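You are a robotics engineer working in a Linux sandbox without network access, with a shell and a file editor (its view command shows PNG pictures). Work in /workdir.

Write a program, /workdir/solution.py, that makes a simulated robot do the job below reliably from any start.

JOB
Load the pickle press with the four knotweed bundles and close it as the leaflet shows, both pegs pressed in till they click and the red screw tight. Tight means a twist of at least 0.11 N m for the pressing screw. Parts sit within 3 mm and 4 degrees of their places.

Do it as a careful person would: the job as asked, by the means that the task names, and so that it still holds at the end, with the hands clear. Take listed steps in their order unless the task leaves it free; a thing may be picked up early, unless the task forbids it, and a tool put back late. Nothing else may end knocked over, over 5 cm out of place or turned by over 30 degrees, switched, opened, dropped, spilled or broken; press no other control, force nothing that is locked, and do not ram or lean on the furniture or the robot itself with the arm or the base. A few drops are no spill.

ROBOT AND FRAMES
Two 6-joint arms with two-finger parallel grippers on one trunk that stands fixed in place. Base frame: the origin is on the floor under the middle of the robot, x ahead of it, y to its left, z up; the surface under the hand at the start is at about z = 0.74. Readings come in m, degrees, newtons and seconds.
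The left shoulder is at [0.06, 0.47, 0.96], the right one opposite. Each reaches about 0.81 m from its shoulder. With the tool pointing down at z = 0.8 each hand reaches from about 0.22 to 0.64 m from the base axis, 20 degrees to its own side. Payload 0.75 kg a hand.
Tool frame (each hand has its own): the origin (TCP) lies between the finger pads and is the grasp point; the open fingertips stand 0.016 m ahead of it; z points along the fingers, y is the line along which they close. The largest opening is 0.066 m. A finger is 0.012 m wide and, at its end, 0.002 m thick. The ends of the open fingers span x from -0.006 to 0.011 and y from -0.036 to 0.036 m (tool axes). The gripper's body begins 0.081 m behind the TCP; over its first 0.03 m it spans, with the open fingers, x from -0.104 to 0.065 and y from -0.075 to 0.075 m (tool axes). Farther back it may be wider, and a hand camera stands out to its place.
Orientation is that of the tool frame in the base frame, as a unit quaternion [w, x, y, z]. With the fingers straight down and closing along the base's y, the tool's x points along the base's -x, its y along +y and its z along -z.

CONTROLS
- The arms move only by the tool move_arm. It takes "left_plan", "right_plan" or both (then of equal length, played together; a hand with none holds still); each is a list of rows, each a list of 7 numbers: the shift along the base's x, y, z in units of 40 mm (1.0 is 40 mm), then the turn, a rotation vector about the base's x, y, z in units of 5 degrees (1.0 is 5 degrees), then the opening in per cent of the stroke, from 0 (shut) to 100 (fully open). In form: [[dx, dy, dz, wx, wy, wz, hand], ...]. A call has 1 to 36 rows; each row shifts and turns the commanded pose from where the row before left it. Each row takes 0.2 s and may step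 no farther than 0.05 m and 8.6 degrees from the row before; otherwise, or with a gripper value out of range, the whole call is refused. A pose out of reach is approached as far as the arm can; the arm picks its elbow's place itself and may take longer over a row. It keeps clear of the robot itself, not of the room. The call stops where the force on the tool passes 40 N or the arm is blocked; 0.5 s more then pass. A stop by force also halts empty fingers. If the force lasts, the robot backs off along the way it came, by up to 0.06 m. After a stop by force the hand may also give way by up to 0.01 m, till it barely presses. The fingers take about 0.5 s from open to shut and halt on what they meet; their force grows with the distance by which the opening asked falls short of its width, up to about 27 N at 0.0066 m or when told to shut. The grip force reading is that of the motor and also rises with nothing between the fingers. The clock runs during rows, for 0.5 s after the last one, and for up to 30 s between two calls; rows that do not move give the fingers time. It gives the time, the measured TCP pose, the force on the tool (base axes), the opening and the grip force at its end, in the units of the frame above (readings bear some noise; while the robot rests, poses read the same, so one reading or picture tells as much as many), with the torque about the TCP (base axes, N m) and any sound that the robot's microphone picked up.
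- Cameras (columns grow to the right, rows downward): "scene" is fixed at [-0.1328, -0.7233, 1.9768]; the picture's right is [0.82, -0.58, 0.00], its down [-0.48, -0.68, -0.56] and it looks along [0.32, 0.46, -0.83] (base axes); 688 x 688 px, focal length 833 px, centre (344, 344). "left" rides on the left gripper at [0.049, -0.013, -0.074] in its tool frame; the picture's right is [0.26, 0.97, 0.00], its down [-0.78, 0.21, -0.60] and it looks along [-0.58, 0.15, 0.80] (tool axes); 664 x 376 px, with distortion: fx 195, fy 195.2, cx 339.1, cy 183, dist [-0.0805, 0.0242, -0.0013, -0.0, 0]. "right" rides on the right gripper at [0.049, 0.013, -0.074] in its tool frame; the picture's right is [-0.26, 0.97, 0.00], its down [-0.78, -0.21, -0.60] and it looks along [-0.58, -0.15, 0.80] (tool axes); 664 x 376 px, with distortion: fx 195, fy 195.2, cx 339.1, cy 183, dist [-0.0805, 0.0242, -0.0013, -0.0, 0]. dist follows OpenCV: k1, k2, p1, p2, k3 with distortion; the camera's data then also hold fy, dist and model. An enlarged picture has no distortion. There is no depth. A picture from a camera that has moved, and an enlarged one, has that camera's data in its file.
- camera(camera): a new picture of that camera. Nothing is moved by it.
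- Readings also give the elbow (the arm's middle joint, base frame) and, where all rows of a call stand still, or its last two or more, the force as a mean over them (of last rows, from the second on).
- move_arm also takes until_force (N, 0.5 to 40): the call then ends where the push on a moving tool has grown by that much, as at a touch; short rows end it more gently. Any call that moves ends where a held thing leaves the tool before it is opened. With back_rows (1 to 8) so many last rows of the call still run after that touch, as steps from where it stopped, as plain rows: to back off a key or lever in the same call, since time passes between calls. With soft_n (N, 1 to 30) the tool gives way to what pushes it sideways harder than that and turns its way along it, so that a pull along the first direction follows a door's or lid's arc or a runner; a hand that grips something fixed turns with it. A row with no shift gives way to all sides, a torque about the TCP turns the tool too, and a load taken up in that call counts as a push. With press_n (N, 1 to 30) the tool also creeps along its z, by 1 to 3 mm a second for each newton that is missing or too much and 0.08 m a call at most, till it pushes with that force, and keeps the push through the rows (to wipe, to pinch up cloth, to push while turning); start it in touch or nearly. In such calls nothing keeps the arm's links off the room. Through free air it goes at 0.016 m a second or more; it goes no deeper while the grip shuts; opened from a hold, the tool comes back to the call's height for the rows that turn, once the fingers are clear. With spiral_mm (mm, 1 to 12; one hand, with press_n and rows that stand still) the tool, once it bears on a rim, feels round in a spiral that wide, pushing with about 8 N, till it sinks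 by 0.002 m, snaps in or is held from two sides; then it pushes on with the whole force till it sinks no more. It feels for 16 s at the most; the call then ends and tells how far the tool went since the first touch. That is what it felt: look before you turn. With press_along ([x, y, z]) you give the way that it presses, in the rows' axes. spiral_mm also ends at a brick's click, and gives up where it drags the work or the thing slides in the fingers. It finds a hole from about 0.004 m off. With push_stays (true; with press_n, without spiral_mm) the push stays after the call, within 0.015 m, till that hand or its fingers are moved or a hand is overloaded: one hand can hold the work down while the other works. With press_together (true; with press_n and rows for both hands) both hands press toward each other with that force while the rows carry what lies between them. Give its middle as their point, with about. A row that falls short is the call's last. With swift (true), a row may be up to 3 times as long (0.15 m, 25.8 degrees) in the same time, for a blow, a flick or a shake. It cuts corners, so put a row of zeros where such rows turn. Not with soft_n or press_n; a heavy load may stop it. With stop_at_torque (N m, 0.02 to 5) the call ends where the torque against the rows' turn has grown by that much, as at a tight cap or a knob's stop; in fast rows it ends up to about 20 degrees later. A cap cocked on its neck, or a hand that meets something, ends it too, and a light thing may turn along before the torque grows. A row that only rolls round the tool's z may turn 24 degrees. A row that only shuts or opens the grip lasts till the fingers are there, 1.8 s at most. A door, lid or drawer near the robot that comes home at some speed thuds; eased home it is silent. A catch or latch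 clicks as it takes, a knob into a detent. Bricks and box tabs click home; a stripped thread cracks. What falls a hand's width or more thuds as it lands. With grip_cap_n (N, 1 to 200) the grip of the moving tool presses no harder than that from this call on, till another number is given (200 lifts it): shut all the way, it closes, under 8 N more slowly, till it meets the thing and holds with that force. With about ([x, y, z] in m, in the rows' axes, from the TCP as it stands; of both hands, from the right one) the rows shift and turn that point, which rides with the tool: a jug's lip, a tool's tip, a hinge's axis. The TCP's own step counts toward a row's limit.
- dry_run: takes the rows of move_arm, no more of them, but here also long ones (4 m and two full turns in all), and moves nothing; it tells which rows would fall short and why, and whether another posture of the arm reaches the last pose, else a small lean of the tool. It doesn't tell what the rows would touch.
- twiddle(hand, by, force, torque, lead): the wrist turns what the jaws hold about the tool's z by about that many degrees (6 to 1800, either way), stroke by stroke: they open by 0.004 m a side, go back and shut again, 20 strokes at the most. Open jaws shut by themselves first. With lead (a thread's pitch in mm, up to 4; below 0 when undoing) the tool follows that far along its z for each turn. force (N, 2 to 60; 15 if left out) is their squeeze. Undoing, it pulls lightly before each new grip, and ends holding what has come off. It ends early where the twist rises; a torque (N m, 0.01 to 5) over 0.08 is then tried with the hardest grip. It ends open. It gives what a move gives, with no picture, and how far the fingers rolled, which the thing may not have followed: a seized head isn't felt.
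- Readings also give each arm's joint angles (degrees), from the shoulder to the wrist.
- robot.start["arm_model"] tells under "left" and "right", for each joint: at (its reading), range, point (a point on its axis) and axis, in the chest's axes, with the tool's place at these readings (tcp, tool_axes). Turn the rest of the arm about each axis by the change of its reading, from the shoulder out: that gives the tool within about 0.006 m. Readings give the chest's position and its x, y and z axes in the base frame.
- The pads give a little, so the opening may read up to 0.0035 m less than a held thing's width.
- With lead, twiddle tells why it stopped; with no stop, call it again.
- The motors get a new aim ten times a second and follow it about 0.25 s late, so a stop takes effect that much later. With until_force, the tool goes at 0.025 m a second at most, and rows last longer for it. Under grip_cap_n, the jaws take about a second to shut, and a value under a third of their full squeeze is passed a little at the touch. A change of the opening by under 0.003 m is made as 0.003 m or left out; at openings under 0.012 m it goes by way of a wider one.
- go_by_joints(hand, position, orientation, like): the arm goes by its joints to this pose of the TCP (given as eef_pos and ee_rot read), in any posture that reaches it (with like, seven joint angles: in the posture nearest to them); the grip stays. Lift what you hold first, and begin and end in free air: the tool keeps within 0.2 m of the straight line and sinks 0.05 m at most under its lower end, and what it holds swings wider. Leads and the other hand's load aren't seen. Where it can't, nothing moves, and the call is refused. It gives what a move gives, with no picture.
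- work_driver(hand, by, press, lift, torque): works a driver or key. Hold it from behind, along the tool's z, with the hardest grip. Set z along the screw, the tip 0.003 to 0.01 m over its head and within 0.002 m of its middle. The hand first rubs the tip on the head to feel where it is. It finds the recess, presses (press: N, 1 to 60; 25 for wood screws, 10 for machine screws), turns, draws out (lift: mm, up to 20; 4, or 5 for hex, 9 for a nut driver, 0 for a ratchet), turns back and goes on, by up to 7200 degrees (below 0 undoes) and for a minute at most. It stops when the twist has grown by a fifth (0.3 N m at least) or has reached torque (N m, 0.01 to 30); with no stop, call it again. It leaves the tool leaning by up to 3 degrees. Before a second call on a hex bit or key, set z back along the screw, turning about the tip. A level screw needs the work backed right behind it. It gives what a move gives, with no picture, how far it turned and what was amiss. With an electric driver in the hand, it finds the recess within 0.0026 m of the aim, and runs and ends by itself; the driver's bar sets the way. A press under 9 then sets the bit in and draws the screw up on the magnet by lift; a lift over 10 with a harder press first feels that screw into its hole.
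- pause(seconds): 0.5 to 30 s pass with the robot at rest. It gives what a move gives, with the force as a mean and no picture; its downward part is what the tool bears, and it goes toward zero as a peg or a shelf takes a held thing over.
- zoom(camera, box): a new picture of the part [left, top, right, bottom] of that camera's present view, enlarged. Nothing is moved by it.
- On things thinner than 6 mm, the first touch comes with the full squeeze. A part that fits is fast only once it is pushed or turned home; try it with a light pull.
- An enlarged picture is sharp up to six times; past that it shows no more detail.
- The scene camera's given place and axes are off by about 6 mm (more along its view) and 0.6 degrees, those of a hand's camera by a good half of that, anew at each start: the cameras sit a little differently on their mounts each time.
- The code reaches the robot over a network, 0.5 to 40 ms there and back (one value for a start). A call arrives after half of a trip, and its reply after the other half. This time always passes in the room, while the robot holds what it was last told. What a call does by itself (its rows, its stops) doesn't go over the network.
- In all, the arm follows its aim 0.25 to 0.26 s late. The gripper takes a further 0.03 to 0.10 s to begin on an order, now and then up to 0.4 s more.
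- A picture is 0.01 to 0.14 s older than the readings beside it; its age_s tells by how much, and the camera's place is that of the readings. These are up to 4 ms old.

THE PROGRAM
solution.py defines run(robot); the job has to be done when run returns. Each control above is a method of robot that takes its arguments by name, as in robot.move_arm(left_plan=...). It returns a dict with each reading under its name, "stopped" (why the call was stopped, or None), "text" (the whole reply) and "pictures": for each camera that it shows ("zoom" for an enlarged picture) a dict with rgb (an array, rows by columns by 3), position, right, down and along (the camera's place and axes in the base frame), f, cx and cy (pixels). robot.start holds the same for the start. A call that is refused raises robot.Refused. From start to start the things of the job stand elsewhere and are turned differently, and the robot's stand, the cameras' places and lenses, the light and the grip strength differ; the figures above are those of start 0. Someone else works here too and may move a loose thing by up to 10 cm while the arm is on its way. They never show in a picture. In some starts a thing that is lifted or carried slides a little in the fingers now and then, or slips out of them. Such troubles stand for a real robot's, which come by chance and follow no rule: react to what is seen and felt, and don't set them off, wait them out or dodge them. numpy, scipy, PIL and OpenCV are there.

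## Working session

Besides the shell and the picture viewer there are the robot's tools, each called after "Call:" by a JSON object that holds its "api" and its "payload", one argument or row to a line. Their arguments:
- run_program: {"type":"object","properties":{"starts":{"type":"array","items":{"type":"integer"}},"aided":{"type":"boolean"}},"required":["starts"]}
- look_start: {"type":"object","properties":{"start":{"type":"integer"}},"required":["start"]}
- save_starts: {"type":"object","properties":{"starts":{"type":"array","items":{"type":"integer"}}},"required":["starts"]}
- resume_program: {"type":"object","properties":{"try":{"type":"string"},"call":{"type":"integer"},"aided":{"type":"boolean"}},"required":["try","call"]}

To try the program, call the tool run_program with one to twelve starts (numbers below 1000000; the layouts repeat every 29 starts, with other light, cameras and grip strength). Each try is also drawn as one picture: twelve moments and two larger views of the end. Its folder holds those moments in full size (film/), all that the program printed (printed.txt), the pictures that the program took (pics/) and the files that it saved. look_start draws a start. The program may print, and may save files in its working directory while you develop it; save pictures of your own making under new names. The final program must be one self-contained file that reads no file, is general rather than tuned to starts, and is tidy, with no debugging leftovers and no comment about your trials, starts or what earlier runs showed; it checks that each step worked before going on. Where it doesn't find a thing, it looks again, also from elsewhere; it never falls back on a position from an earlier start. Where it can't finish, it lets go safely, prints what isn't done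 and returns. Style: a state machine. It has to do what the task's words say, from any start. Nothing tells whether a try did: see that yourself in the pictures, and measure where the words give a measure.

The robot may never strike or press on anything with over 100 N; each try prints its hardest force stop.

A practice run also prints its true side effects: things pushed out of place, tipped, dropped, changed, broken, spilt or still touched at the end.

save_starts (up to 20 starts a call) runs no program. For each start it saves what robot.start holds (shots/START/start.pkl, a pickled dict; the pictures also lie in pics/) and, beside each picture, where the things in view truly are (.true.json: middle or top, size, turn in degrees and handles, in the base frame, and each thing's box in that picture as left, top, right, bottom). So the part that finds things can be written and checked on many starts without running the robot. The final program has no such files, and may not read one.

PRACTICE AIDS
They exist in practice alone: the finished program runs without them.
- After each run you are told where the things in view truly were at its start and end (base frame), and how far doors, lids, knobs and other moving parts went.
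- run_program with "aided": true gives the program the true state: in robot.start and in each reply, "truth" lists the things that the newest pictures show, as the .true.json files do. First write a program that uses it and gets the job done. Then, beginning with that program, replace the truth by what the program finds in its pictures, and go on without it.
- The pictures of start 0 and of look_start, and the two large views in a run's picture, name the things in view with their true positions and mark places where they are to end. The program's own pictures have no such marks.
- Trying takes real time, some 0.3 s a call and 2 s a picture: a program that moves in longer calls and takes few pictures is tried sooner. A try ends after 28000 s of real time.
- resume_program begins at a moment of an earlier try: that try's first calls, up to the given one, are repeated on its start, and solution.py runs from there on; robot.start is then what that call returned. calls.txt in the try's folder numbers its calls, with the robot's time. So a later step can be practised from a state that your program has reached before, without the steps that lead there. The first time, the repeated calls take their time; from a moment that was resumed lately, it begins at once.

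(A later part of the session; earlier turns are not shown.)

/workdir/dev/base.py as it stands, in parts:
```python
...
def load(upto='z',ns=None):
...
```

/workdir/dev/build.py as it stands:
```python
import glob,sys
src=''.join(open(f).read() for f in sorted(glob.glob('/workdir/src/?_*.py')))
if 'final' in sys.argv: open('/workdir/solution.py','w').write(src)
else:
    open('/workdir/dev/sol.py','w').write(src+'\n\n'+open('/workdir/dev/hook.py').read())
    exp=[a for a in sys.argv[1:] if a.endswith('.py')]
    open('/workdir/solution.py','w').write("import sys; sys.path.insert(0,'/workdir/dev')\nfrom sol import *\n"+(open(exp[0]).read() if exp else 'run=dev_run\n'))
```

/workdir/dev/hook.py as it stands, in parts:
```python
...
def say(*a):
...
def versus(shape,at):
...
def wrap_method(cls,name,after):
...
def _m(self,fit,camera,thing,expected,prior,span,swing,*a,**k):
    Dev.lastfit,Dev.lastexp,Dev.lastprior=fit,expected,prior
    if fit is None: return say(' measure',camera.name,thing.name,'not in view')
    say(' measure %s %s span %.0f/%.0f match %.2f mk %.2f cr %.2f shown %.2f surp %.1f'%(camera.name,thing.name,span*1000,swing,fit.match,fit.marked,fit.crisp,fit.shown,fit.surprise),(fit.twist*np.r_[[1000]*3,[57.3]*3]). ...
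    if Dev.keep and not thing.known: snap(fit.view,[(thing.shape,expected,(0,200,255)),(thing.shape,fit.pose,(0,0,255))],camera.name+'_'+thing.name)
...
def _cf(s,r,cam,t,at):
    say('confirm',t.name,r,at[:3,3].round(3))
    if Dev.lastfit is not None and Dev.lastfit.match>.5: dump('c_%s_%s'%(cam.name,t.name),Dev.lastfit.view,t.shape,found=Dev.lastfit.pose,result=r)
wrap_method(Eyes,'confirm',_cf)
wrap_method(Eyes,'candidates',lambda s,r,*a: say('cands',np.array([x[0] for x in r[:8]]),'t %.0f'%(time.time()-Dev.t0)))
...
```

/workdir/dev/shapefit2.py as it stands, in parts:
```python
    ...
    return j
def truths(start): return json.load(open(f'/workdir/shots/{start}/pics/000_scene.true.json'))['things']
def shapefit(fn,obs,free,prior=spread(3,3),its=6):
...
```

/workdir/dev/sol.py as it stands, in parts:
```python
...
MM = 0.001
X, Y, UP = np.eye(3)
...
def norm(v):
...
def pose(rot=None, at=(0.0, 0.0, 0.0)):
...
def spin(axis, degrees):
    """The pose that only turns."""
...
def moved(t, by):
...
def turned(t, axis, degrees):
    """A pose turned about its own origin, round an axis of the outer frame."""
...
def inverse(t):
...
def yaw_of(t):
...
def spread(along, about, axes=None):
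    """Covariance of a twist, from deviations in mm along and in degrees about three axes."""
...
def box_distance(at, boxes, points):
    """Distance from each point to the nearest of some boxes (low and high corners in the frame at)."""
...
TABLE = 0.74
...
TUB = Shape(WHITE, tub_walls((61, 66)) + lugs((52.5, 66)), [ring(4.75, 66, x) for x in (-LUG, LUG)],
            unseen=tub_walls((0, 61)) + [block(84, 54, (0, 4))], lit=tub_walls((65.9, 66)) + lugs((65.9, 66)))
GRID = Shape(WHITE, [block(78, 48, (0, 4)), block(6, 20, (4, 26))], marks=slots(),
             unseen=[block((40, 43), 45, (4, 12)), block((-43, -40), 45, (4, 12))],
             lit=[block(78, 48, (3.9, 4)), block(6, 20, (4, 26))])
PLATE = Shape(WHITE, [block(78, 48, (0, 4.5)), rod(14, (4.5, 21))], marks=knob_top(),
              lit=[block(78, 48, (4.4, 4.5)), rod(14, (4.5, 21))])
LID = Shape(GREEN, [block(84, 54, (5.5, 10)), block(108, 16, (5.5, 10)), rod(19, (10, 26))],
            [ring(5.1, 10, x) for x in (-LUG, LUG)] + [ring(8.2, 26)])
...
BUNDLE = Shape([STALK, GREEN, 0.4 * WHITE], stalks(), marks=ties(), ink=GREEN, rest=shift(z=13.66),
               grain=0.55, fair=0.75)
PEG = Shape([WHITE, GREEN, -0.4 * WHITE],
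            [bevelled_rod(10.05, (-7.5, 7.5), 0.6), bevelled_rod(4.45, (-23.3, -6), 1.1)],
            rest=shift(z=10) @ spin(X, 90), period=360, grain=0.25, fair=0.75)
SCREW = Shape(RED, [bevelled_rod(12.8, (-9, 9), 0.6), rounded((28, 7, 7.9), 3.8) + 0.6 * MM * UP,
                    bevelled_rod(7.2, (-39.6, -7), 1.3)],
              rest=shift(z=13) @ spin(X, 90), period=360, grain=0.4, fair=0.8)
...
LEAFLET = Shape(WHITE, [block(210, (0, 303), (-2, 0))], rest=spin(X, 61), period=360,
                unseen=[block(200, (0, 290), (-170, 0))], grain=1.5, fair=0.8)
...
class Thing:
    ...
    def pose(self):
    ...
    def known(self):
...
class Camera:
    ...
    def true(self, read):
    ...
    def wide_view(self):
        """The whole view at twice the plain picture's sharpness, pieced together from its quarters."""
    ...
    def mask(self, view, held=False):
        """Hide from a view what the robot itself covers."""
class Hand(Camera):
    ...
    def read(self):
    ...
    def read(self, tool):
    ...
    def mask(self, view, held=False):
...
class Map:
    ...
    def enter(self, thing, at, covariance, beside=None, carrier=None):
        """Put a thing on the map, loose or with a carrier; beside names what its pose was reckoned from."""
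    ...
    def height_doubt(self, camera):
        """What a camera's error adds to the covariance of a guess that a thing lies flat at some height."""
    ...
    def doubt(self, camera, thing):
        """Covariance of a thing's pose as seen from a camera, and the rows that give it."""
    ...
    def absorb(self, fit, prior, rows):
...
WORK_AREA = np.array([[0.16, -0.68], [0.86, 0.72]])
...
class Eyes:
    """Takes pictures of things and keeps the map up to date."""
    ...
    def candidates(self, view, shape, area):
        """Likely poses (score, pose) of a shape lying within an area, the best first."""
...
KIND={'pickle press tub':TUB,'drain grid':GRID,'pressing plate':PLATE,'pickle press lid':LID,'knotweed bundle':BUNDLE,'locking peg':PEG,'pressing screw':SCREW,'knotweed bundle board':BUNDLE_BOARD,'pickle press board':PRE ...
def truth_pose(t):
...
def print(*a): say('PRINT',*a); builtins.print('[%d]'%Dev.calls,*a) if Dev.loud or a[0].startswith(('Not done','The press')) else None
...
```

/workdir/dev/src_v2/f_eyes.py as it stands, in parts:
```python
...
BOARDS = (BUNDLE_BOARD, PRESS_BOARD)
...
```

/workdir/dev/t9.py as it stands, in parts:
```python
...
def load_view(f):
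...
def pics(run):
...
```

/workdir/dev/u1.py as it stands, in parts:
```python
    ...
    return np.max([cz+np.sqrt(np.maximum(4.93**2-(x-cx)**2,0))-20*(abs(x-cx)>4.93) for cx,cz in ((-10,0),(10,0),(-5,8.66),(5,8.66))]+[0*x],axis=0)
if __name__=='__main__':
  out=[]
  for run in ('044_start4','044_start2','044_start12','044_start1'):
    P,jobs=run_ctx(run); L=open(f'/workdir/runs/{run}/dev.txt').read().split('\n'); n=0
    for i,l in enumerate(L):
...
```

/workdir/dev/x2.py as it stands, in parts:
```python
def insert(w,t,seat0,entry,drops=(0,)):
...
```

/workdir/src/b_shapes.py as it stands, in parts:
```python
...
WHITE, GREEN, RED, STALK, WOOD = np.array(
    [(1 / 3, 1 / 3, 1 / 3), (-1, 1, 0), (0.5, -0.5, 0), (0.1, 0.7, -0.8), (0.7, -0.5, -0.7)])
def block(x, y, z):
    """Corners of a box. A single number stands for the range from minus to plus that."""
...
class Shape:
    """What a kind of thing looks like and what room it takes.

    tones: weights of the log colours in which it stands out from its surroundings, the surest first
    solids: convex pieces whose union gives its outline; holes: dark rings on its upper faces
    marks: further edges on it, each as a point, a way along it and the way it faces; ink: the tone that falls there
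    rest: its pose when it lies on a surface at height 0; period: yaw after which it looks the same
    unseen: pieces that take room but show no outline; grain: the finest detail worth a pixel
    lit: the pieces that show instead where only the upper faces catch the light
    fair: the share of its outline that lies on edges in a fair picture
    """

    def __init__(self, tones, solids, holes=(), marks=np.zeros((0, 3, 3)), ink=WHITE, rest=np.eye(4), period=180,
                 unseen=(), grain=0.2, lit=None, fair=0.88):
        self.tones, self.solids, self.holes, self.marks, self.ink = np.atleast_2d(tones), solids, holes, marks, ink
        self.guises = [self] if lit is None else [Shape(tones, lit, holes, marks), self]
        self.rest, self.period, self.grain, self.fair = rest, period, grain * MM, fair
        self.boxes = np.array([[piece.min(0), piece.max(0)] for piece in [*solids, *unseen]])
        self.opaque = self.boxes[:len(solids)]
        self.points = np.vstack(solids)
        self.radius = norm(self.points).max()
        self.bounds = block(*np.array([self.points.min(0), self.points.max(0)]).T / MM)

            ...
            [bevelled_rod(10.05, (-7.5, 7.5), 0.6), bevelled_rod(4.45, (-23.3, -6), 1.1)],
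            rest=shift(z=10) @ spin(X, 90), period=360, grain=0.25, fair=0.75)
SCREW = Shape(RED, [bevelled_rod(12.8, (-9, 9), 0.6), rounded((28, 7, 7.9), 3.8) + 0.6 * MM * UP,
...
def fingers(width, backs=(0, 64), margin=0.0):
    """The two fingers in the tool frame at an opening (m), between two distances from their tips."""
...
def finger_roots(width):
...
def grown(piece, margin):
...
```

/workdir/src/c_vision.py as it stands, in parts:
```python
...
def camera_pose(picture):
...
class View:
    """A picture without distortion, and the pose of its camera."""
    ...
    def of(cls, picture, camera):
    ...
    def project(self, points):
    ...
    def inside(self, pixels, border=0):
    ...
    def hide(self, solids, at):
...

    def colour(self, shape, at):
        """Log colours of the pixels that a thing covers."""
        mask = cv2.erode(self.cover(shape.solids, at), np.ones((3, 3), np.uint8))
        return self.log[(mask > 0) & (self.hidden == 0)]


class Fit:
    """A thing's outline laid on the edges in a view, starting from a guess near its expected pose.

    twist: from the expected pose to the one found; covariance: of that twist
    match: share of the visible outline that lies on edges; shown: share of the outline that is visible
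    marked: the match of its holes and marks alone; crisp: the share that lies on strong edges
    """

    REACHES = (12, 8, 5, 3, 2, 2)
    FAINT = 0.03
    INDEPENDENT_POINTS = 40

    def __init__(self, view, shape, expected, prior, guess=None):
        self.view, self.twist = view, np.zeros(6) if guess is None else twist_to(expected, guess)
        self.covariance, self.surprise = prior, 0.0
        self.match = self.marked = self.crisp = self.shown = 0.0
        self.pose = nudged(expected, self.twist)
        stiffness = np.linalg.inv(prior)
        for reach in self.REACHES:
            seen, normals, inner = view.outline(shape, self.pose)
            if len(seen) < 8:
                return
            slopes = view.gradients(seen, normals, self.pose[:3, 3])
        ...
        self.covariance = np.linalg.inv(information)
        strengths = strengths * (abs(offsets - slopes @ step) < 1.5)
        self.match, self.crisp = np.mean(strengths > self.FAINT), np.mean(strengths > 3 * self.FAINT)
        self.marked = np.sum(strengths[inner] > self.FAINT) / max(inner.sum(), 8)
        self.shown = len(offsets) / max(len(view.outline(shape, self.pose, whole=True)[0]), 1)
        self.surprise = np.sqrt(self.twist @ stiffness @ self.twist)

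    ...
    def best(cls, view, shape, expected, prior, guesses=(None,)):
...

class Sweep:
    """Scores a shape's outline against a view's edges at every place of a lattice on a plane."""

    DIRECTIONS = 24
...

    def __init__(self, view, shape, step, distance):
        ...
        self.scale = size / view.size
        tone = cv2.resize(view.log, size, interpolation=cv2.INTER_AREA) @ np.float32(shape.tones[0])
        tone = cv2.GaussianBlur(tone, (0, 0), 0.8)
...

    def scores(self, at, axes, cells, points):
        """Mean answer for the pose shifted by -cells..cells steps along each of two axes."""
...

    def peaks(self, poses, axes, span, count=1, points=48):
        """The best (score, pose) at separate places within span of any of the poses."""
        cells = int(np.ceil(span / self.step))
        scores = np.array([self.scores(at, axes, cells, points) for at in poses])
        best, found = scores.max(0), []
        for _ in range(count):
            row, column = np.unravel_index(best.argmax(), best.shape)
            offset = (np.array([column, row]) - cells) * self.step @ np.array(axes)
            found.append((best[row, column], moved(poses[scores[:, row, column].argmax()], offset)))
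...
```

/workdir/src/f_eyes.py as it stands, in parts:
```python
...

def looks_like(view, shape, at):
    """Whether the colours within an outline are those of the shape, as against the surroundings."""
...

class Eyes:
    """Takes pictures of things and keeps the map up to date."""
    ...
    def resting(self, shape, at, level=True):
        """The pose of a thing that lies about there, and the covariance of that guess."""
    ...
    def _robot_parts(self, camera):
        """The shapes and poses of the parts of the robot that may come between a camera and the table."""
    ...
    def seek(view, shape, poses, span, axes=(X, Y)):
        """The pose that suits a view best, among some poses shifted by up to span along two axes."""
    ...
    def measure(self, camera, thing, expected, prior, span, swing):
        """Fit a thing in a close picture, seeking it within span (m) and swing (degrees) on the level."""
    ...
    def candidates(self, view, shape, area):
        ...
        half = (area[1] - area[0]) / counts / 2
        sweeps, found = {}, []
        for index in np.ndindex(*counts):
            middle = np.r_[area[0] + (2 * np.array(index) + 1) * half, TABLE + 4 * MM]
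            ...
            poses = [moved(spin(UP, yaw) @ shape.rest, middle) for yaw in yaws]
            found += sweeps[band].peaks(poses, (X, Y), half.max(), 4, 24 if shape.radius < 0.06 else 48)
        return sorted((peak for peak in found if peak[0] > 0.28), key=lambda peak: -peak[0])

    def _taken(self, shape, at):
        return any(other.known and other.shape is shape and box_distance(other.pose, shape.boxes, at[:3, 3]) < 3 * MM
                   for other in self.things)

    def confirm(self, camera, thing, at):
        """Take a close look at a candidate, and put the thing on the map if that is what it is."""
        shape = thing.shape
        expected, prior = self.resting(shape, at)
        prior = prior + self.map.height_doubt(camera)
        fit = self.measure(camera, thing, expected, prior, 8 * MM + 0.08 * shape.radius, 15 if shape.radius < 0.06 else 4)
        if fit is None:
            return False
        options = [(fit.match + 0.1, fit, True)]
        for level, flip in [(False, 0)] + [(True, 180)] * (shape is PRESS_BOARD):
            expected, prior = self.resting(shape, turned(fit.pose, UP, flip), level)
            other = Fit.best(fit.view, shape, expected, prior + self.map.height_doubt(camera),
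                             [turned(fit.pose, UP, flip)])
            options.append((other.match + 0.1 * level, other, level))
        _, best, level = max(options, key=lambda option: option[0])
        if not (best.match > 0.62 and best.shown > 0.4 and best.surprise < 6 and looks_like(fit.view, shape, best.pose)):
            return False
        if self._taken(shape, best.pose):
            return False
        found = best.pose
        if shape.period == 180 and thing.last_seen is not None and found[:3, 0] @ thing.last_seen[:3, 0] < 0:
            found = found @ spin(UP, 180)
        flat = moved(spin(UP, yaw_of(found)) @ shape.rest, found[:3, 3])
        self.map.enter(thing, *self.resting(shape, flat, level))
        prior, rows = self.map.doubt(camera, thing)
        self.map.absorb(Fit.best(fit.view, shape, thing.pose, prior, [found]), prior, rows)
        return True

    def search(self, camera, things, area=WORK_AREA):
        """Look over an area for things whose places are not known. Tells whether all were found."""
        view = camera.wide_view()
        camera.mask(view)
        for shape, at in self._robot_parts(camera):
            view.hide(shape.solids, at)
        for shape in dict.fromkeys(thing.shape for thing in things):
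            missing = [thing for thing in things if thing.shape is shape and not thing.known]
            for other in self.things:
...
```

View /workdir/dev/m.png

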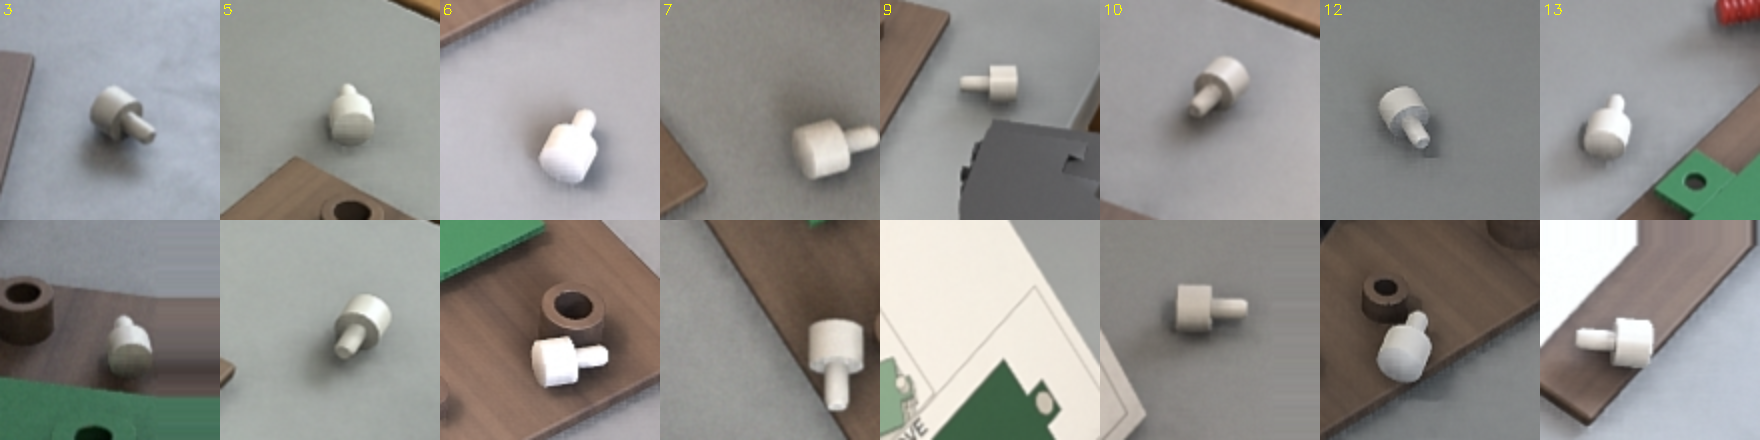

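```bash
cd /workdir; cat > dev/u4.py <<'EOF'
from u1 import *
def truth_of(s):
    f=glob.glob(f'/workdir/shots/{s}/pics/*scene.json')[0]; T=json.load(open(f[:-5]+'.true.json')); return [t for t in [v for v in T.values() if isinstance(v,list) and v and isinstance(v[0],dict)][0] if t['name'] in sol.KIND]
def wides(run):
    P=pics(run); out=[]
    for l in open(f'/workdir/runs/{run}/dev.txt'):
        m=re.match(r'\[(\d+) \d+\] (travel|calib|cands)',l)
        if m and m[2]=='cands' and last!='cands': out.append(int(m[1]))
        if m: last=m[2]
    for c in out:
        js=[load_view(P[k]) for k in range(c-4,c+1)]; vs=[View.of(j,camera_pose(j)) for j in js]
        class C(Camera):
            def __init__(s): s.size=np.array([2,2]); s.it=iter(vs)
            def view(s,box=None): return next(s.it)
        yield c,C().wide_view()
if __name__=='__main__':
  name=sys.argv[1]; sh=sol.KIND[name]; eyes=Eyes([],[])
  res=[]
  for s in (3,5,6,7,9,10,12,13):
    T=truth_of(s)
    for c,v in wides(f'045_start{s}'):
        scene=v.camera[2,3]>1.3
        tr=[np.array(t['centre']) for t in T if t['name']==name]
        if not scene:
            v.hide(fingers(.066,margin=3)+finger_roots(.066),v.camera@inverse(camera_pose(dict(right=[.26,.97,0],down=[-.78,.21,-.6],along=[-.58,.15,.8],position=[.049,-.013,-.074]) if v.camera[1,3]>0.1 else dict(right=[-.26,.97,0],down=[-.78,-.21,-.6],along=[-.58,-.15,.8],position=[.049,.013,-.074]))))
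            mid=v.camera[:3,3]+v.camera[:3,2]*(TABLE-v.camera[2,3])/v.camera[2,2]; area=np.clip([mid[:2]-.22,mid[:2]+.22],*WORK_AREA)
        else: area=WORK_AREA
        tr=[p for p in tr if (p[:2]>area[0]).all() and (p[:2]<area[1]).all() and v.inside(v.project(p),20) and not v.hidden[tuple(np.int32(v.project(p))[::-1])]]
        if not tr: continue
        C=eyes.candidates(v,sh,area); keep=[]
        order=[LEAFLET,TUB,LID,GRID,PLATE,SCREW,BUNDLE,PEG]
        for sc,at in C:
            if any(norm(at[:3,3]-k[1])<.015 for k in keep): continue
            if any(sol.KIND[t['name']] in order[1:order.index(sh)] and box_distance(truth_pose(t),sol.KIND[t['name']].boxes,at[:3,3])<.01 for t in T): continue
            if at[0,3]>.6 and abs(at[1,3]-.06)<.22: continue
            keep.append((sc,at[:3,3]))
        for p in tr:
            r=[(i,k[0]) for i,k in enumerate(keep) if norm(k[1][:2]-p[:2])<(.035 if scene else .03)]
            res.append('%d%s:%s'%(s,'s' if scene else 'h','%d/%.2f'%r[0] if r else '-'))
  print(' '.join(res))
EOF
cd dev; time python3 u4.py 'locking peg'; cd ..; python3 - <<'EOF'
p='src/c_vision.py'; s=open(p).read()
a=s.index("        tone = cv2.resize(view.log, size"); b=s.index("    def scores(self")
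s=s[:a]+'''        colours = cv2.GaussianBlur(cv2.resize(view.log, size, interpolation=cv2.INTER_AREA), (0, 0), 0.8)
        slopes = []
        for tone in np.float32(shape.tones):
            dx, dy = cv2.Sobel(colours @ tone, -1, 1, 0) / 4, cv2.Sobel(colours @ tone, -1, 0, 1) / 4
            slopes.append((dx, dy) / (np.hypot(dx, dy) + 0.04))
        hidden = cv2.resize(view.hidden * 255, size, interpolation=cv2.INTER_AREA) > 0
        self.answers = []
        for angle in np.arange(self.DIRECTIONS) * 2 * np.pi / self.DIRECTIONS:
            cos, sin = np.float32([np.cos(angle), np.sin(angle)])
            answer = np.max([np.maximum(-cos * dx - sin * dy, 0) for dx, dy in slopes], axis=0) ** 3
            answer[hidden] = self.UNSEEN
            self.answers.append(answer)

'''+s[b:]
open('/tmp/c_vision_new.py','w').write(s)
EOF
cp src/c_vision.py /tmp/c_vision_old.py; cp /tmp/c_vision_new.py src/c_vision.py; python3 dev/build.py; cd dev; time python3 u4.py 'locking peg'
```

```text
3s:- 3s:1/0.43 5s:12/0.30 5s:14/0.29 6s:1/0.53 6s:0/0.75 6h:0/0.69 7s:1/0.61 7s:0/0.77 9s:0/0.42 9s:- 9h:0/0.40 9h:0/0.37 10s:- 10s:0/0.57 10h:0/0.41 10h:- 12s:2/0.48 12s:0/0.71 12h:- 13s:5/0.39 13s:0/0.64 13h:0/0.48
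3s:- 3s:1/0.43 5s:- 5s:12/0.32 6s:1/0.53 6s:0/0.75 6h:0/0.70 7s:1/0.61 7s:0/0.77 9s:1/0.42 9s:- 9h:0/0.40 9h:0/0.37 10s:- 10s:0/0.57 10h:0/0.41 10h:- 12s:2/0.48 12s:0/0.71 12h:- 13s:5/0.40 13s:0/0.64 13h:0/0.48
real	0m39.693s
user	0m39.051s
sys	0m1.062s

real	0m36.670s
user	0m36.008s
sys	0m1.119s
```

```bash
cd /workdir/dev; for v in "[3*WHITE,-3*WHITE]" "[3*WHITE,-1.5*WHITE,8*(WOOD+STALK)/2]"; do sed "s/  res=\[\]/  res=[]; sh.tones=np.array($(echo $v | sed 's/\//\\\//g'))/" u4.py > u4b.py; python3 u4b.py 'locking peg' & sleep 1; done; wait
```

```text
3s:3/0.62 3s:- 5s:- 5s:1/0.65 6s:1/0.72 6s:0/0.85 6h:0/0.81 7s:1/0.79 7s:0/0.88 9s:3/0.61 9s:- 9h:0/0.59 9h:7/0.44 10s:- 10s:0/0.76 10h:0/0.60 10h:- 12s:1/0.69 12s:0/0.82 12h:4/0.51 13s:8/0.58 13s:0/0.79 13h:0/0.70
3s:4/0.62 3s:- 5s:- 5s:1/0.64 6s:1/0.72 6s:0/0.85 6h:0/0.81 7s:1/0.79 7s:0/0.88 9s:0/0.63 9s:- 9h:0/0.58 9h:6/0.44 10s:3/0.63 10s:0/0.76 10h:0/0.60 10h:- 12s:1/0.69 12s:0/0.82 12h:6/0.47 13s:5/0.63 13s:0/0.79 13h:0/0.70
```

```bash
cd /workdir; python3 - <<'EOF'
p='src/c_vision.py'; s=open(p).read()
s=s.replace('''        best, found = scores.max(0), []
''','''        best, found = scores.max(0), []
        if count > 1:
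            best -= CLUTTER * cv2.GaussianBlur(best, (0, 0), 0.7 * self.shape.radius / self.step)
''').replace("class Sweep:","CLUTTER=0.7\nclass Sweep:")
open(p,'w').write(s)
p='src/f_eyes.py'; s=open(p).read()
s=s.replace("half.max(), 4, 24 if shape.radius < 0.06 else 48)","half.max(), 10, 24 if shape.radius < 0.06 else 48)").replace("if peak[0] > 0.28","if peak[0] > 0.0")
open(p,'w').write(s)
EOF
python3 dev/build.py; cd dev; i=0; for v in "0;[3*WHITE,-1.5*WHITE]" "0.8;[3*WHITE,-1.5*WHITE]" "0.8;[1.5*WHITE,-1*WHITE]" "0.8;[WHITE]"; do i=$((i+1)); sed "s/  res=\[\]/  res=[]; sol.CLUTTER=${v%%;*}; sh.tones=np.array(${v##*;})/" u4.py > u4b$i.py; (python3 u4b$i.py 'locking peg' > /tmp/o$i.txt &) ; done; sleep 100; cat /tmp/o[1-4].txt; rm u4b*.py
```

```text
3s:24/0.50 3s:1/0.59 5s:25/0.47 5s:11/0.53 6s:1/0.72 6s:0/0.85 6h:0/0.81 7s:1/0.79 7s:0/0.88 9s:0/0.61 9s:- 9h:0/0.58 9h:1/0.44 10s:- 10s:0/0.76 10h:0/0.60 10h:114/0.20 12s:1/0.69 12s:0/0.82 12h:15/0.38 13s:3/0.58 13s:0/0.79 13h:0/0.70
3s:15/0.27 3s:3/0.32 5s:13/0.28 5s:1/0.37 6s:1/0.54 6s:0/0.57 6h:0/0.55 7s:1/0.62 7s:0/0.64 9s:0/0.40 9s:- 9h:0/0.35 9h:3/0.23 10s:6/0.30 10s:0/0.56 10h:0/0.37 10h:72/0.11 12s:1/0.51 12s:0/0.54 12h:10/0.18 13s:1/0.38 13s:0/0.55 13h:0/0.47
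3s:26/0.23 3s:4/0.28 5s:17/0.24 5s:1/0.30 6s:1/0.47 6s:0/0.56 6h:0/0.53 7s:1/0.55 7s:0/0.63 9s:1/0.33 9s:- 9h:0/0.30 9h:1/0.23 10s:11/0.25 10s:0/0.50 10h:0/0.32 10h:74/0.09 12s:1/0.43 12s:0/0.52 12h:13/0.15 13s:1/0.32 13s:0/0.51 13h:0/0.40
3s:- 3s:1/0.30 5s:11/0.21 5s:17/0.20 6s:1/0.44 6s:0/0.60 6h:0/0.56 7s:1/0.52 7s:0/0.65 9s:0/0.31 9s:- 9h:0/0.29 9h:0/0.25 10s:- 10s:0/0.47 10h:0/0.29 10h:- 12s:1/0.39 12s:0/0.55 12h:17/0.13 13s:2/0.30 13s:0/0.52 13h:0/0.36
```

```bash
cd /workdir; cp /tmp/c_vision_old.py src/c_vision.py; python3 - <<'EOF'
p='src/f_eyes.py'; s=open(p).read()
s=s.replace("half.max(), 10, 24 if","half.max(), 4, 24 if").replace("if peak[0] > 0.0","if peak[0] > 0.28")
s=s.replace('''    def _taken(self''','''    def specks(self, view, shape, area):
        """Likely poses (score, pose) of a small shape that stands out as a lone speck from a plain ground."""
        step = 2 * MM
        x, y = np.meshgrid(*[np.arange(low, high, step) for low, high in area.T])
        spots = np.dstack([x, y, np.full(x.shape, TABLE + shape.rest[2, 3])])
        pixels = view.project(spots).astype(np.float32)
        plan = cv2.remap(np.uint8(view.log * 80 - 195), pixels, None, cv2.INTER_LINEAR)
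        odd = np.minimum(norm(np.float32(plan) - cv2.medianBlur(plan, 31)) / 20, 1)
        hidden = cv2.remap(view.hidden, pixels, None, cv2.INTER_NEAREST, borderValue=1) > 0
        odd[hidden] = 0.2
        lone = cv2.GaussianBlur(odd, (0, 0), 4) - 1.3 * cv2.GaussianBlur(odd, (0, 0), 12)
        peaks = np.flatnonzero((lone >= cv2.dilate(lone, np.ones((15, 15)))) & (lone > 0.12) & ~hidden)
        found = []
        for peak in peaks[np.argsort(-lone.flat[peaks])][:8]:
            spot = spots.reshape(-1, 3)[peak]
            poses = [pose((spin(UP, yaw) @ shape.rest)[:3, :3], spot) for yaw in range(0, shape.period, 12)]
            score, at = Sweep(view, shape, step, norm(spot - view.camera[:3, 3])).peaks(poses, (X, Y), 0.014, 1, 24)[0]
            found.append((score / 2 + lone.flat[peak], at))
        return found

    def _taken(self''')
open(p,'w').write(s)
EOF
python3 dev/build.py; cd dev; sed "s/C=eyes.candidates(v,sh,area)/C=sorted(eyes.specks(v,sh,area),key=lambda p:-p[0])/" u4.py > u4b.py; time python3 u4b.py 'locking peg'
```

```text
3s:- 3s:- 5s:- 5s:2/0.47 6s:0/0.69 6s:- 6h:- 7s:0/0.70 7s:- 9s:- 9s:- 9h:0/0.43 9h:- 10s:2/0.48 10s:0/0.56 10h:0/0.50 10h:- 12s:0/0.61 12s:- 12h:- 13s:- 13s:- 13h:0/0.54
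real	0m46.585s
user	0m44.673s
sys	0m2.315s
```

```bash
cd /workdir/dev; cat > /tmp/a.py <<'EOF'
import sys; sys.path.insert(0,'/workdir/dev')
from u4 import *
ims=[]
for s in (3,5,9,10):
    c,view=next(wides(f'045_start{s}')); area=np.array([[.16,-.68],[.86,.1]]); step=.002
    x, y = np.meshgrid(*[np.arange(low, high, step) for low, high in area.T])
    spots = np.dstack([x, y, np.full(x.shape, TABLE + .01)])
    pixels = view.project(spots).astype(np.float32)
    plan = cv2.remap(np.uint8(view.log * 80 - 195), pixels, None, cv2.INTER_LINEAR)
    odd = np.minimum(norm(np.float32(plan) - cv2.medianBlur(plan, 31)) / 20, 1)
    lone = cv2.GaussianBlur(odd, (0, 0), 4) - 1.3 * cv2.GaussianBlur(odd, (0, 0), 12)
    g=lambda a: np.uint8(np.clip(a,0,255))[...,None].repeat(3,2)
    ims.append(np.vstack([plan[...,::-1],g(odd*255),g(lone*600)]))
cv2.imwrite('/workdir/dev/m.png',np.hstack(ims))
EOF
python3 /tmp/a.py
```

```text
(no output)
```

View /workdir/dev/m.png

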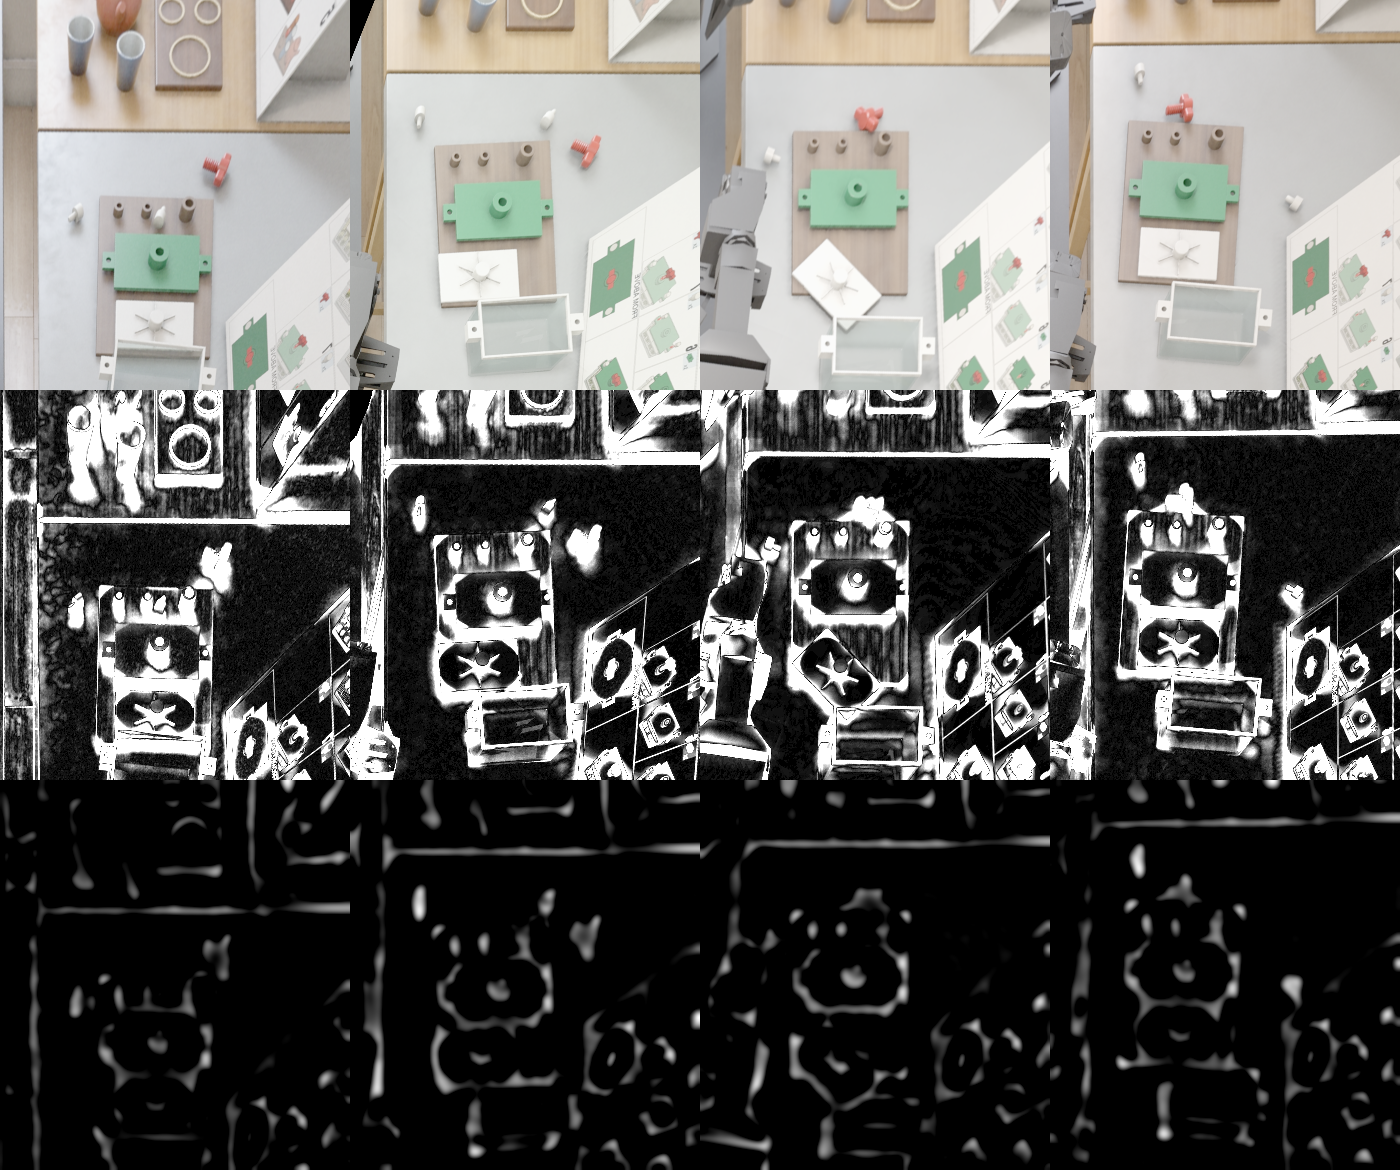

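```bash
cd /workdir; cp /tmp/c_vision_new.py src/c_vision.py; python3 - <<'EOF'
p='src/c_vision.py'; s=open(p).read()
s=s.replace('''        best, found = scores.max(0), []
''','''        best, found = scores.max(0), []
        if count > 1:
            best -= CLUTTER * cv2.GaussianBlur(best, (0, 0), 0.7 * self.shape.radius / self.step)
''').replace("class Sweep:","CLUTTER=0.7\nclass Sweep:")
open(p,'w').write(s)
p='src/f_eyes.py'; s=open(p).read()
s=s.replace("half.max(), 4, 24 if shape.radius < 0.06 else 48)","half.max(), 6, 24 if shape.radius < 0.06 else 48)").replace("if peak[0] > 0.28","if peak[0] > 0.0")
open(p,'w').write(s)
p='dev/u4.py'; s=open(p).read()
s=s.replace("        C=eyes.candidates(v,sh,area); keep=[]\n        order=[LEAFLET,TUB,LID,GRID,PLATE,SCREW,BUNDLE,PEG]\n","""        order=[LEAFLET,TUB,LID,GRID,PLATE,SCREW,BUNDLE,PEG]; keep=[]
        L=truth_pose([t for t in T if sol.KIND[t['name']] is LID][0])
        if v.inside(v.project(L[:3,3])):
            g=Eyes.seek(v,LID,[turned(L,UP,a) for a in (-4,0,4)],.04); f=Fit(v,LID,L,spread((30,30,1),(.5,.5,4)),g)
            if f.match>.6: v.camera=L@inverse(f.pose)@v.camera
        for t in T:
            k=sol.KIND[t['name']]
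            if k in order[1:order.index(sh)]: v.hide([grown(b,.003) for b in k.blocks],truth_pose(t))
        B=np.mean([t['centre'] for t in T if 'board' in t['name']],0); B[2]=TABLE
        v.hide([block((-300,600),(-1200,-645),(0,1))],pose(at=B))
        if scene: v.hide(LEAFLET.solids,moved(spin(UP,-90)@LEAFLET.rest,B+[.155,0,0]))
        C=METHOD(v,sh,area)
""").replace("  res=[]\n","  res=[]; METHOD=eyes.candidates; exec(sys.argv[2])\n")
open(p,'w').write(s)
EOF
python3 dev/build.py; cd dev; i=0; for v in "sol.CLUTTER=0;sh.tones=np.array([WHITE])" "sol.CLUTTER=.8;sh.tones=np.array([3*WHITE,-1.5*WHITE])" "METHOD=lambda *a:sorted(eyes.specks(*a),key=lambda p:-p[0])" "sol.CLUTTER=.8;sh.tones=np.array([3*WHITE,-3*WHITE])"; do i=$((i+1)); python3 u4.py 'locking peg' "$v" > /tmp/o$i.txt 2>&1 & done; wait; cat /tmp/o[1-4].txt; rm -f u4b*.py
```

```text
3s:- 3s:1/0.40 5s:11/0.32 5s:19/0.28 6s:1/0.51 6s:0/0.75 6h:0/0.69 7s:1/0.60 7s:0/0.76 9s:0/0.45 9s:- 9h:0/0.40 9h:0/0.37 10s:- 10s:0/0.55 10h:0/0.39 10h:- 12s:2/0.48 12s:0/0.71 12h:16/0.23 13s:6/0.39 13s:0/0.62 13h:0/0.50
3s:5/0.27 3s:1/0.32 5s:3/0.31 5s:1/0.35 6s:1/0.51 6s:0/0.58 6h:0/0.55 7s:1/0.60 7s:0/0.64 9s:0/0.43 9s:- 9h:0/0.35 9h:1/0.25 10s:1/0.31 10s:0/0.51 10h:0/0.35 10h:- 12s:1/0.51 12s:0/0.54 12h:10/0.18 13s:1/0.38 13s:0/0.53 13h:0/0.49
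3s:- 3s:- 5s:- 5s:2/0.50 6s:0/0.68 6s:- 6h:- 7s:0/0.71 7s:- 9s:- 9s:- 9h:0/0.43 9h:- 10s:3/0.50 10s:0/0.66 10h:0/0.51 10h:- 12s:0/0.61 12s:- 12h:- 13s:- 13s:- 13h:0/0.61
3s:2/0.34 3s:0/0.38 5s:13/0.29 5s:0/0.42 6s:1/0.48 6s:0/0.55 6h:0/0.51 7s:1/0.56 7s:0/0.60 9s:0/0.40 9s:- 9h:0/0.33 9h:1/0.24 10s:1/0.38 10s:0/0.48 10h:0/0.33 10h:36/0.14 12s:1/0.49 12s:0/0.51 12h:5/0.25 13s:3/0.36 13s:0/0.50 13h:0/0.46
```

```bash
cd /workdir; python3 - <<'EOF'
p='src/f_eyes.py'; s=open(p).read()
a=s.index("    def specks("); b=s.index("    def _taken(")
s=s[:a]+s[b:]
open(p,'w').write(s)
p='src/c_vision.py'; s=open(p).read()
s=s.replace("for tone in np.float32(shape.tones):","for tone in np.float32(shape.glance):")
open(p,'w').write(s)
p='src/b_shapes.py'; s=open(p).read()
s=s.replace("""    tones: weights of the log colours in which it stands out from its surroundings, the surest first
""","""    tones: weights of the log colours in which it stands out from its surroundings
    glance: the tones by which it is first sought, if not just the first of these
""")
s=s.replace("unseen=(), grain=0.2, lit=None, fair=0.88):","unseen=(), grain=0.2, lit=None, fair=0.88, glance=None):")
s=s.replace("        self.guises = [self] if","        self.glance = self.tones[:1] if glance is None else glance\n        self.guises = [self] if")
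s=s.replace("period=360, grain=0.25, fair=0.75)","period=360, grain=0.25, fair=0.75, glance=[3 * WHITE, -1.5 * WHITE])")
open(p,'w').write(s)
EOF
python3 dev/build.py; cd dev; i=0; for n in 'drain grid' 'knotweed bundle' 'pressing plate'; do for v in "sol.CLUTTER=0" "sol.CLUTTER=.8"; do i=$((i+1)); python3 u4.py "$n" "$v" > /tmp/o$i.txt 2>&1 & done; done; wait; cat /tmp/o[1-6].txt | sed 's#/0\.#.#g'
```

```text
3s:0.60 5s:1.58 6s:0.48 7s:0.73 9s:0.75 10s:0.72 12s:6.36 13s:1.57
3s:0.48 5s:1.46 6s:0.33 7s:0.60 9s:0.62 10s:0.60 12s:5.23 13s:1.44
3s:0.53 3s:1.48 3s:2.45 3s:3.39 5s:3.34 5s:1.41 5s:2.37 5s:0.42 6s:1.39 6s:3.34 6s:4.33 6s:0.41 7s:3.34 7s:2.34 7s:1.36 7s:0.43 7h:0.21 9s:0.46 9s:3.38 9s:1.42 9s:2.40 10s:1.43 10s:3.39 10s:2.41 10s:0.49 12s:1.38 12s:2.37 12s:3.35 12s:0.40 13s:1.50 13s:2.39 13s:3.38 13s:0.55
3s:0.45 3s:1.40 3s:2.37 3s:3.33 5s:4.25 5s:1.33 5s:2.29 5s:0.35 6s:1.32 6s:3.26 6s:5.23 6s:0.34 7s:4.26 7s:5.25 7s:1.27 7s:0.36 7h:0.16 9s:0.38 9s:4.32 9s:1.33 9s:6.29 10s:1.36 10s:4.30 10s:2.32 10s:0.42 12s:1.31 12s:2.30 12s:3.28 12s:0.31 13s:1.44 13s:2.33 13s:3.32 13s:0.48
3s:0.53 5s:0.64 6s:4.40 6h:10.24 7s:0.73 9s:0.64 10s:0.66 10h:0.41 12s:- 13s:0.61
3s:0.36 5s:0.48 6s:4.26 6h:24.09 7s:0.60 9s:0.48 10s:0.50 10h:1.22 12s:- 13s:0.46
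```

```bash
cd /workdir; python3 - <<'EOF'
p='src/c_vision.py'; s=open(p).read()
s=s.replace("CLUTTER=0.7\n","")
s=s.replace('''    def peaks(self, poses, axes, span, count=1, points=48):
        """The best (score, pose) at separate places within span of any of the poses."""''','''    def peaks(self, poses, axes, span, count=1, points=48, clutter=0.0):
        """The best (score, pose) at separate places within span of any of the poses.

        So much of the mean score round about as clutter tells is taken off.
        """''')
s=s.replace('''        best, found = scores.max(0), []
        if count > 1:
            best -= CLUTTER * cv2.GaussianBlur(best, (0, 0), 0.7 * self.shape.radius / self.step)
''','''        best, found = scores.max(0), []
        if clutter:
            best -= clutter * cv2.GaussianBlur(best, (0, 0), 0.7 * self.shape.radius / self.step)
''')
s=s.replace("    marked: the match of its holes and marks alone; crisp: the share that lies on strong edges\n","    marked: the match of its holes and marks alone\n")
s=s.replace("self.match = self.marked = self.crisp = self.shown = 0.0","self.match = self.marked = self.shown = 0.0")
s=s.replace('''        strengths = strengths * (abs(offsets - slopes @ step) < 1.5)
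        self.match, self.crisp = np.mean(strengths > self.FAINT), np.mean(strengths > 3 * self.FAINT)
        self.marked = np.sum(strengths[inner] > self.FAINT) / max(inner.sum(), 8)
''','''        hits = (strengths > self.FAINT) & (abs(offsets - slopes @ step) < 1.5)
        self.match, self.marked = hits.mean(), hits[inner].sum() / max(inner.sum(), 8)
''')
a=s.index("    def colour(self"); b=s.index("class Fit:")
s=s[:a].rstrip()+"\n\n\n"+s[b:]
open(p,'w').write(s)
p='dev/hook.py'; s=open(p).read()
s=s.replace(" cr %.2f","").replace("fit.marked,fit.crisp,","fit.marked,")
s=s.replace("""    say('confirm',t.name,r,at[:3,3].round(3))""","""    say('examine',t.name,'%.2f'%r[0],at[:3,3].round(3))""").replace("wrap_method(Eyes,'confirm',_cf)","wrap_method(Eyes,'examine',_cf)\nwrap_method(Eyes,'adopt',lambda s,r,c,t,*a: say('FOUND',c.name,t.name,t.pose[:3,3].round(3),versus(t.shape,t.pose)))").replace("result=r)","result=r[0])")
open(p,'w').write(s)
p='src/f_eyes.py'; s=open(p).read()
a=s.index("def looks_like("); b=s.index("class Eyes:")
s=s[:a].rstrip()+"\nLEAST_MARKED = {TUB: 0.6, GRID: 0.7, PLATE: 0.45, LID: 0.6, BUNDLE: 0.45}\n\n\n"+s[b:]
s=s.replace('''            found += sweeps[band].peaks(poses, (X, Y), half.max(), 6, 24 if shape.radius < 0.06 else 48)
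        return sorted((peak for peak in found if peak[0] > 0.0), key=lambda peak: -peak[0])
''','''            found += sweeps[band].peaks(poses, (X, Y), half.max(), 6, 24 if shape.radius < 0.06 else 48, clutter)
        return sorted((peak for peak in found if peak[0] > 0.28 - 0.13 * clutter), key=lambda peak: -peak[0])
''').replace("        sweeps, found = {}, []\n","        sweeps, found, clutter = {}, [], 0.8 * (shape is PEG)\n")
a=s.index("    def _taken(")
s=s[:a]+'''    def _taken(self, shape, at):
        """Whether a pose lies where something else is known to be."""
        boards = shape in BOARDS
        return any(box_distance(other.pose, other.shape.boxes, at[:3, 3]) < (60 if boards else 2) * MM
                   for other in self.things if other.known and (other.shape in BOARDS) == boards)

    def examine(self, camera, thing, at):
        """Take a close look at a candidate. Tells how much better than fair it suits, the fit, and if it lies level."""
        shape = thing.shape
        expected, prior = self.resting(shape, at)
        fit = self.measure(camera, thing, expected, prior + self.map.height_doubt(camera),
                           8 * MM + 0.13 * shape.radius, 20 if shape.radius < 0.06 else 4)
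        if fit is None:
            return -np.inf, None, True
        options = [(fit, True)]
        for level, flip in [(False, 0)] + [(True, 180)] * (shape is PRESS_BOARD):
            guess = turned(fit.pose, UP, flip)
            expected, prior = self.resting(shape, guess, level)
            options.append((Fit.best(fit.view, shape, expected, prior + self.map.height_doubt(camera), [guess]), level))
        return max(((fit.match - shape.fair - 0.5 * max(0.8 - fit.shown, 0) - 0.07 * (not level) - (fit.surprise > 6)
                     - 0.6 * max(LEAST_MARKED.get(shape, 0) - fit.marked, 0), fit, level) for fit, level in options),
                   key=lambda verdict: verdict[0])

    def adopt(self, camera, thing, fit, level):
        """Put a thing on the map where a fit has it."""
        shape, found = thing.shape, fit.pose
        if shape.period == 180 and thing.last_seen is not None and found[:3, 0] @ thing.last_seen[:3, 0] < 0:
            found = found @ spin(UP, 180)
        flat = moved(spin(UP, yaw_of(found)) @ shape.rest, found[:3, 3])
        self.map.enter(thing, *self.resting(shape, flat, level))
        prior, rows = self.map.doubt(camera, thing)
        self.map.absorb(Fit.best(fit.view, shape, thing.pose, prior, [found]), prior, rows)

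    def search(self, camera, things, area=WORK_AREA, leniency=0.1):
        """Look over an area for things whose places are not known. Tells whether all were found."""
        view = camera.wide_view()
        camera.mask(view)
        for shape, at in self._robot_parts(camera):
            view.hide(shape.solids, at)
        for shape in dict.fromkeys(thing.shape for thing in things):
            missing = [thing for thing in things if thing.shape is shape and not thing.known]
            for other in self.things:
                if missing and other.known and other.shape not in BOARDS:
                    view.hide(other.shape.solids if other.shape in (LEAFLET, BUNDLE) else other.shape.blocks, other.pose)
            tried, doubtful = [], []
            for _, at in self.candidates(view, shape, area) if missing else []:
                if self._taken(shape, at) or any(norm(at[:3, 3] - spot) < 0.015 for spot in tried):
                    continue
                tried.append(at[:3, 3])
                quality, fit, level = self.examine(camera, missing[0], at)
                if quality > 0.04 and not self._taken(shape, fit.pose):
                    self.adopt(camera, missing.pop(0), fit, level)
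                elif quality > -leniency:
                    doubtful.append((quality, fit, level))
                if not missing or len(tried) >= 5 + 2 * len(missing) + len(doubtful) / 2 + 2 * (shape is PEG):
                    break
            for _, fit, level in sorted(doubtful, key=lambda verdict: -verdict[0]):
                if missing and not self._taken(shape, fit.pose):
                    self.adopt(camera, missing.pop(0), fit, level)
        return all(thing.known for thing in things)
'''
s=s.replace("len(tried) >= 5 + 2 * len(missing) + len(doubtful) / 2 + 2 * (shape is PEG)","len(tried) >= (9 if shape.radius < 0.06 else 6)")
open(p,'w').write(s)
EOF
grep -n "things\b" src/i_job.py | head -8
```

```text
106:    def loose(self, things):
107:        """Those things that are not fitted yet; if one of them is in a hand or in the tub, just that one."""
108:        things = [thing for thing in things if thing.carrier is not self.tub]
109:        return [thing for thing in things if thing.carrier
110:                or (abs(self.in_tub(thing)[:2, 3]) < [0.11, 0.054]).all()][:1] or things
115:    def vacant(self, seats, things):
117:                if not any(thing.carrier is self.tub and gap(thing.local, seat.at)[0] < 12 * MM for thing in things)]
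119:    def easiest(self, things, seat):
```

```bash
cd /workdir; grep -n "no free way" runs/044_start12/dev.txt | head -2; awk -F'[][ ]' '$2>=520' runs/044_start12/dev.txt | grep -E "STATE|PRINT|TOOK|travel|WATCHER|direct|relay|line|CLICK|STANDS" | cut -c1-135 | tail -32; python3 dev/mont.py 2 1 runs/044_start2/v/065[12]*
```

```text
791:[624 932] PRINT Trying to press both pegs in till they click: the right hand has no free way
799:[627 939] PRINT Trying to press both pegs in till they click: the right hand has no free way
[610 916] travel right [ 0.31 -0.39  0.81] q [  1.  53. 107.  21.  73.  18.] bias [ 1.7  4.5  1.1 -1.5 -0.9  1.2]
[613 917] travel right [ 0.33 -0.4   0.79] q [ -0.  48. 102.  20.  73.  17.] bias [-1.6  3.  -0.8 -1.7 -0.2  1.2]
[618 925] line right [ 306.8 -388.2  758.3] lag [ 0.2 -0.4 -0.7] F [ 1.2 -0.1  2.6] w 31.7
[621 928] line right [ 306.  -387.2  783.5] lag [ 0.2 -0.4 -0.5] F [ 2.7  1.  -4. ] w 18.4
[622 928] TOOK peg right yaw lean roll -90 40 0 cost 4.2
[623 932] travel left [0.34 0.21 0.94] q [-26.  73. 102. -36.  64. 104.] bias [ 5.7  0.2 -0.3  0.6  0.8 -0.7]
[624 932] WATCHER left
[624 932] PRINT Trying to press both pegs in till they click: the right hand has no free way
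[624 932] STATE PEGS t 700 cpu 207
[625 932] direct 2.7
[626 939] travel left [0.21 0.2  0.97] q [-76. 100. 124.  32.  46. -62.] bias [ 6.3 -1.7  1.2 -1.6  0.1 -0.7]
[627 939] WATCHER left
[627 939] PRINT Trying to press both pegs in till they click: the right hand has no free way
[627 939] STATE PEGS t 705 cpu 209
[628 939] direct 2.6
[629 942] travel left [0.21 0.2  0.97] q [-76. 101. 126.  34.  43. -63.] bias [ 5.8  1.  -3.   1.4  0.7  0.3]
[630 942] WATCHER left
[630 942] PRINT Trying to press both pegs in till they click: the right hand has no free way
[630 942] STATE PEGS t 709 cpu 211
[630 942] direct 2.5
[631 948] travel left [0.1  0.24 1.  ] q [-83. 102. 113.   1.  78.  -3.] bias [ 5.6  0.8 -2.9  1.5  0.6  0.2]
[631 948] PRINT Trying to press both pegs in till they click: the right hand has no free way
[631 948] STATE PEGS t 712 cpu 212
[631 948] direct 2.5
[631 948] PRINT Trying to press both pegs in till they click: the right hand has no free way
[631 948] STATE PEGS t 713 cpu 213
[631 948] direct 2.5
[631 948] PRINT Trying to press both pegs in till they click: the right hand has no free way
[631 948] direct 2.5
[631 948] direct 2.5
[631 948] direct 2.5
[631 948] PRINT Not done: press both pegs in till they click; put the screw into the lid; tighten the screw
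```

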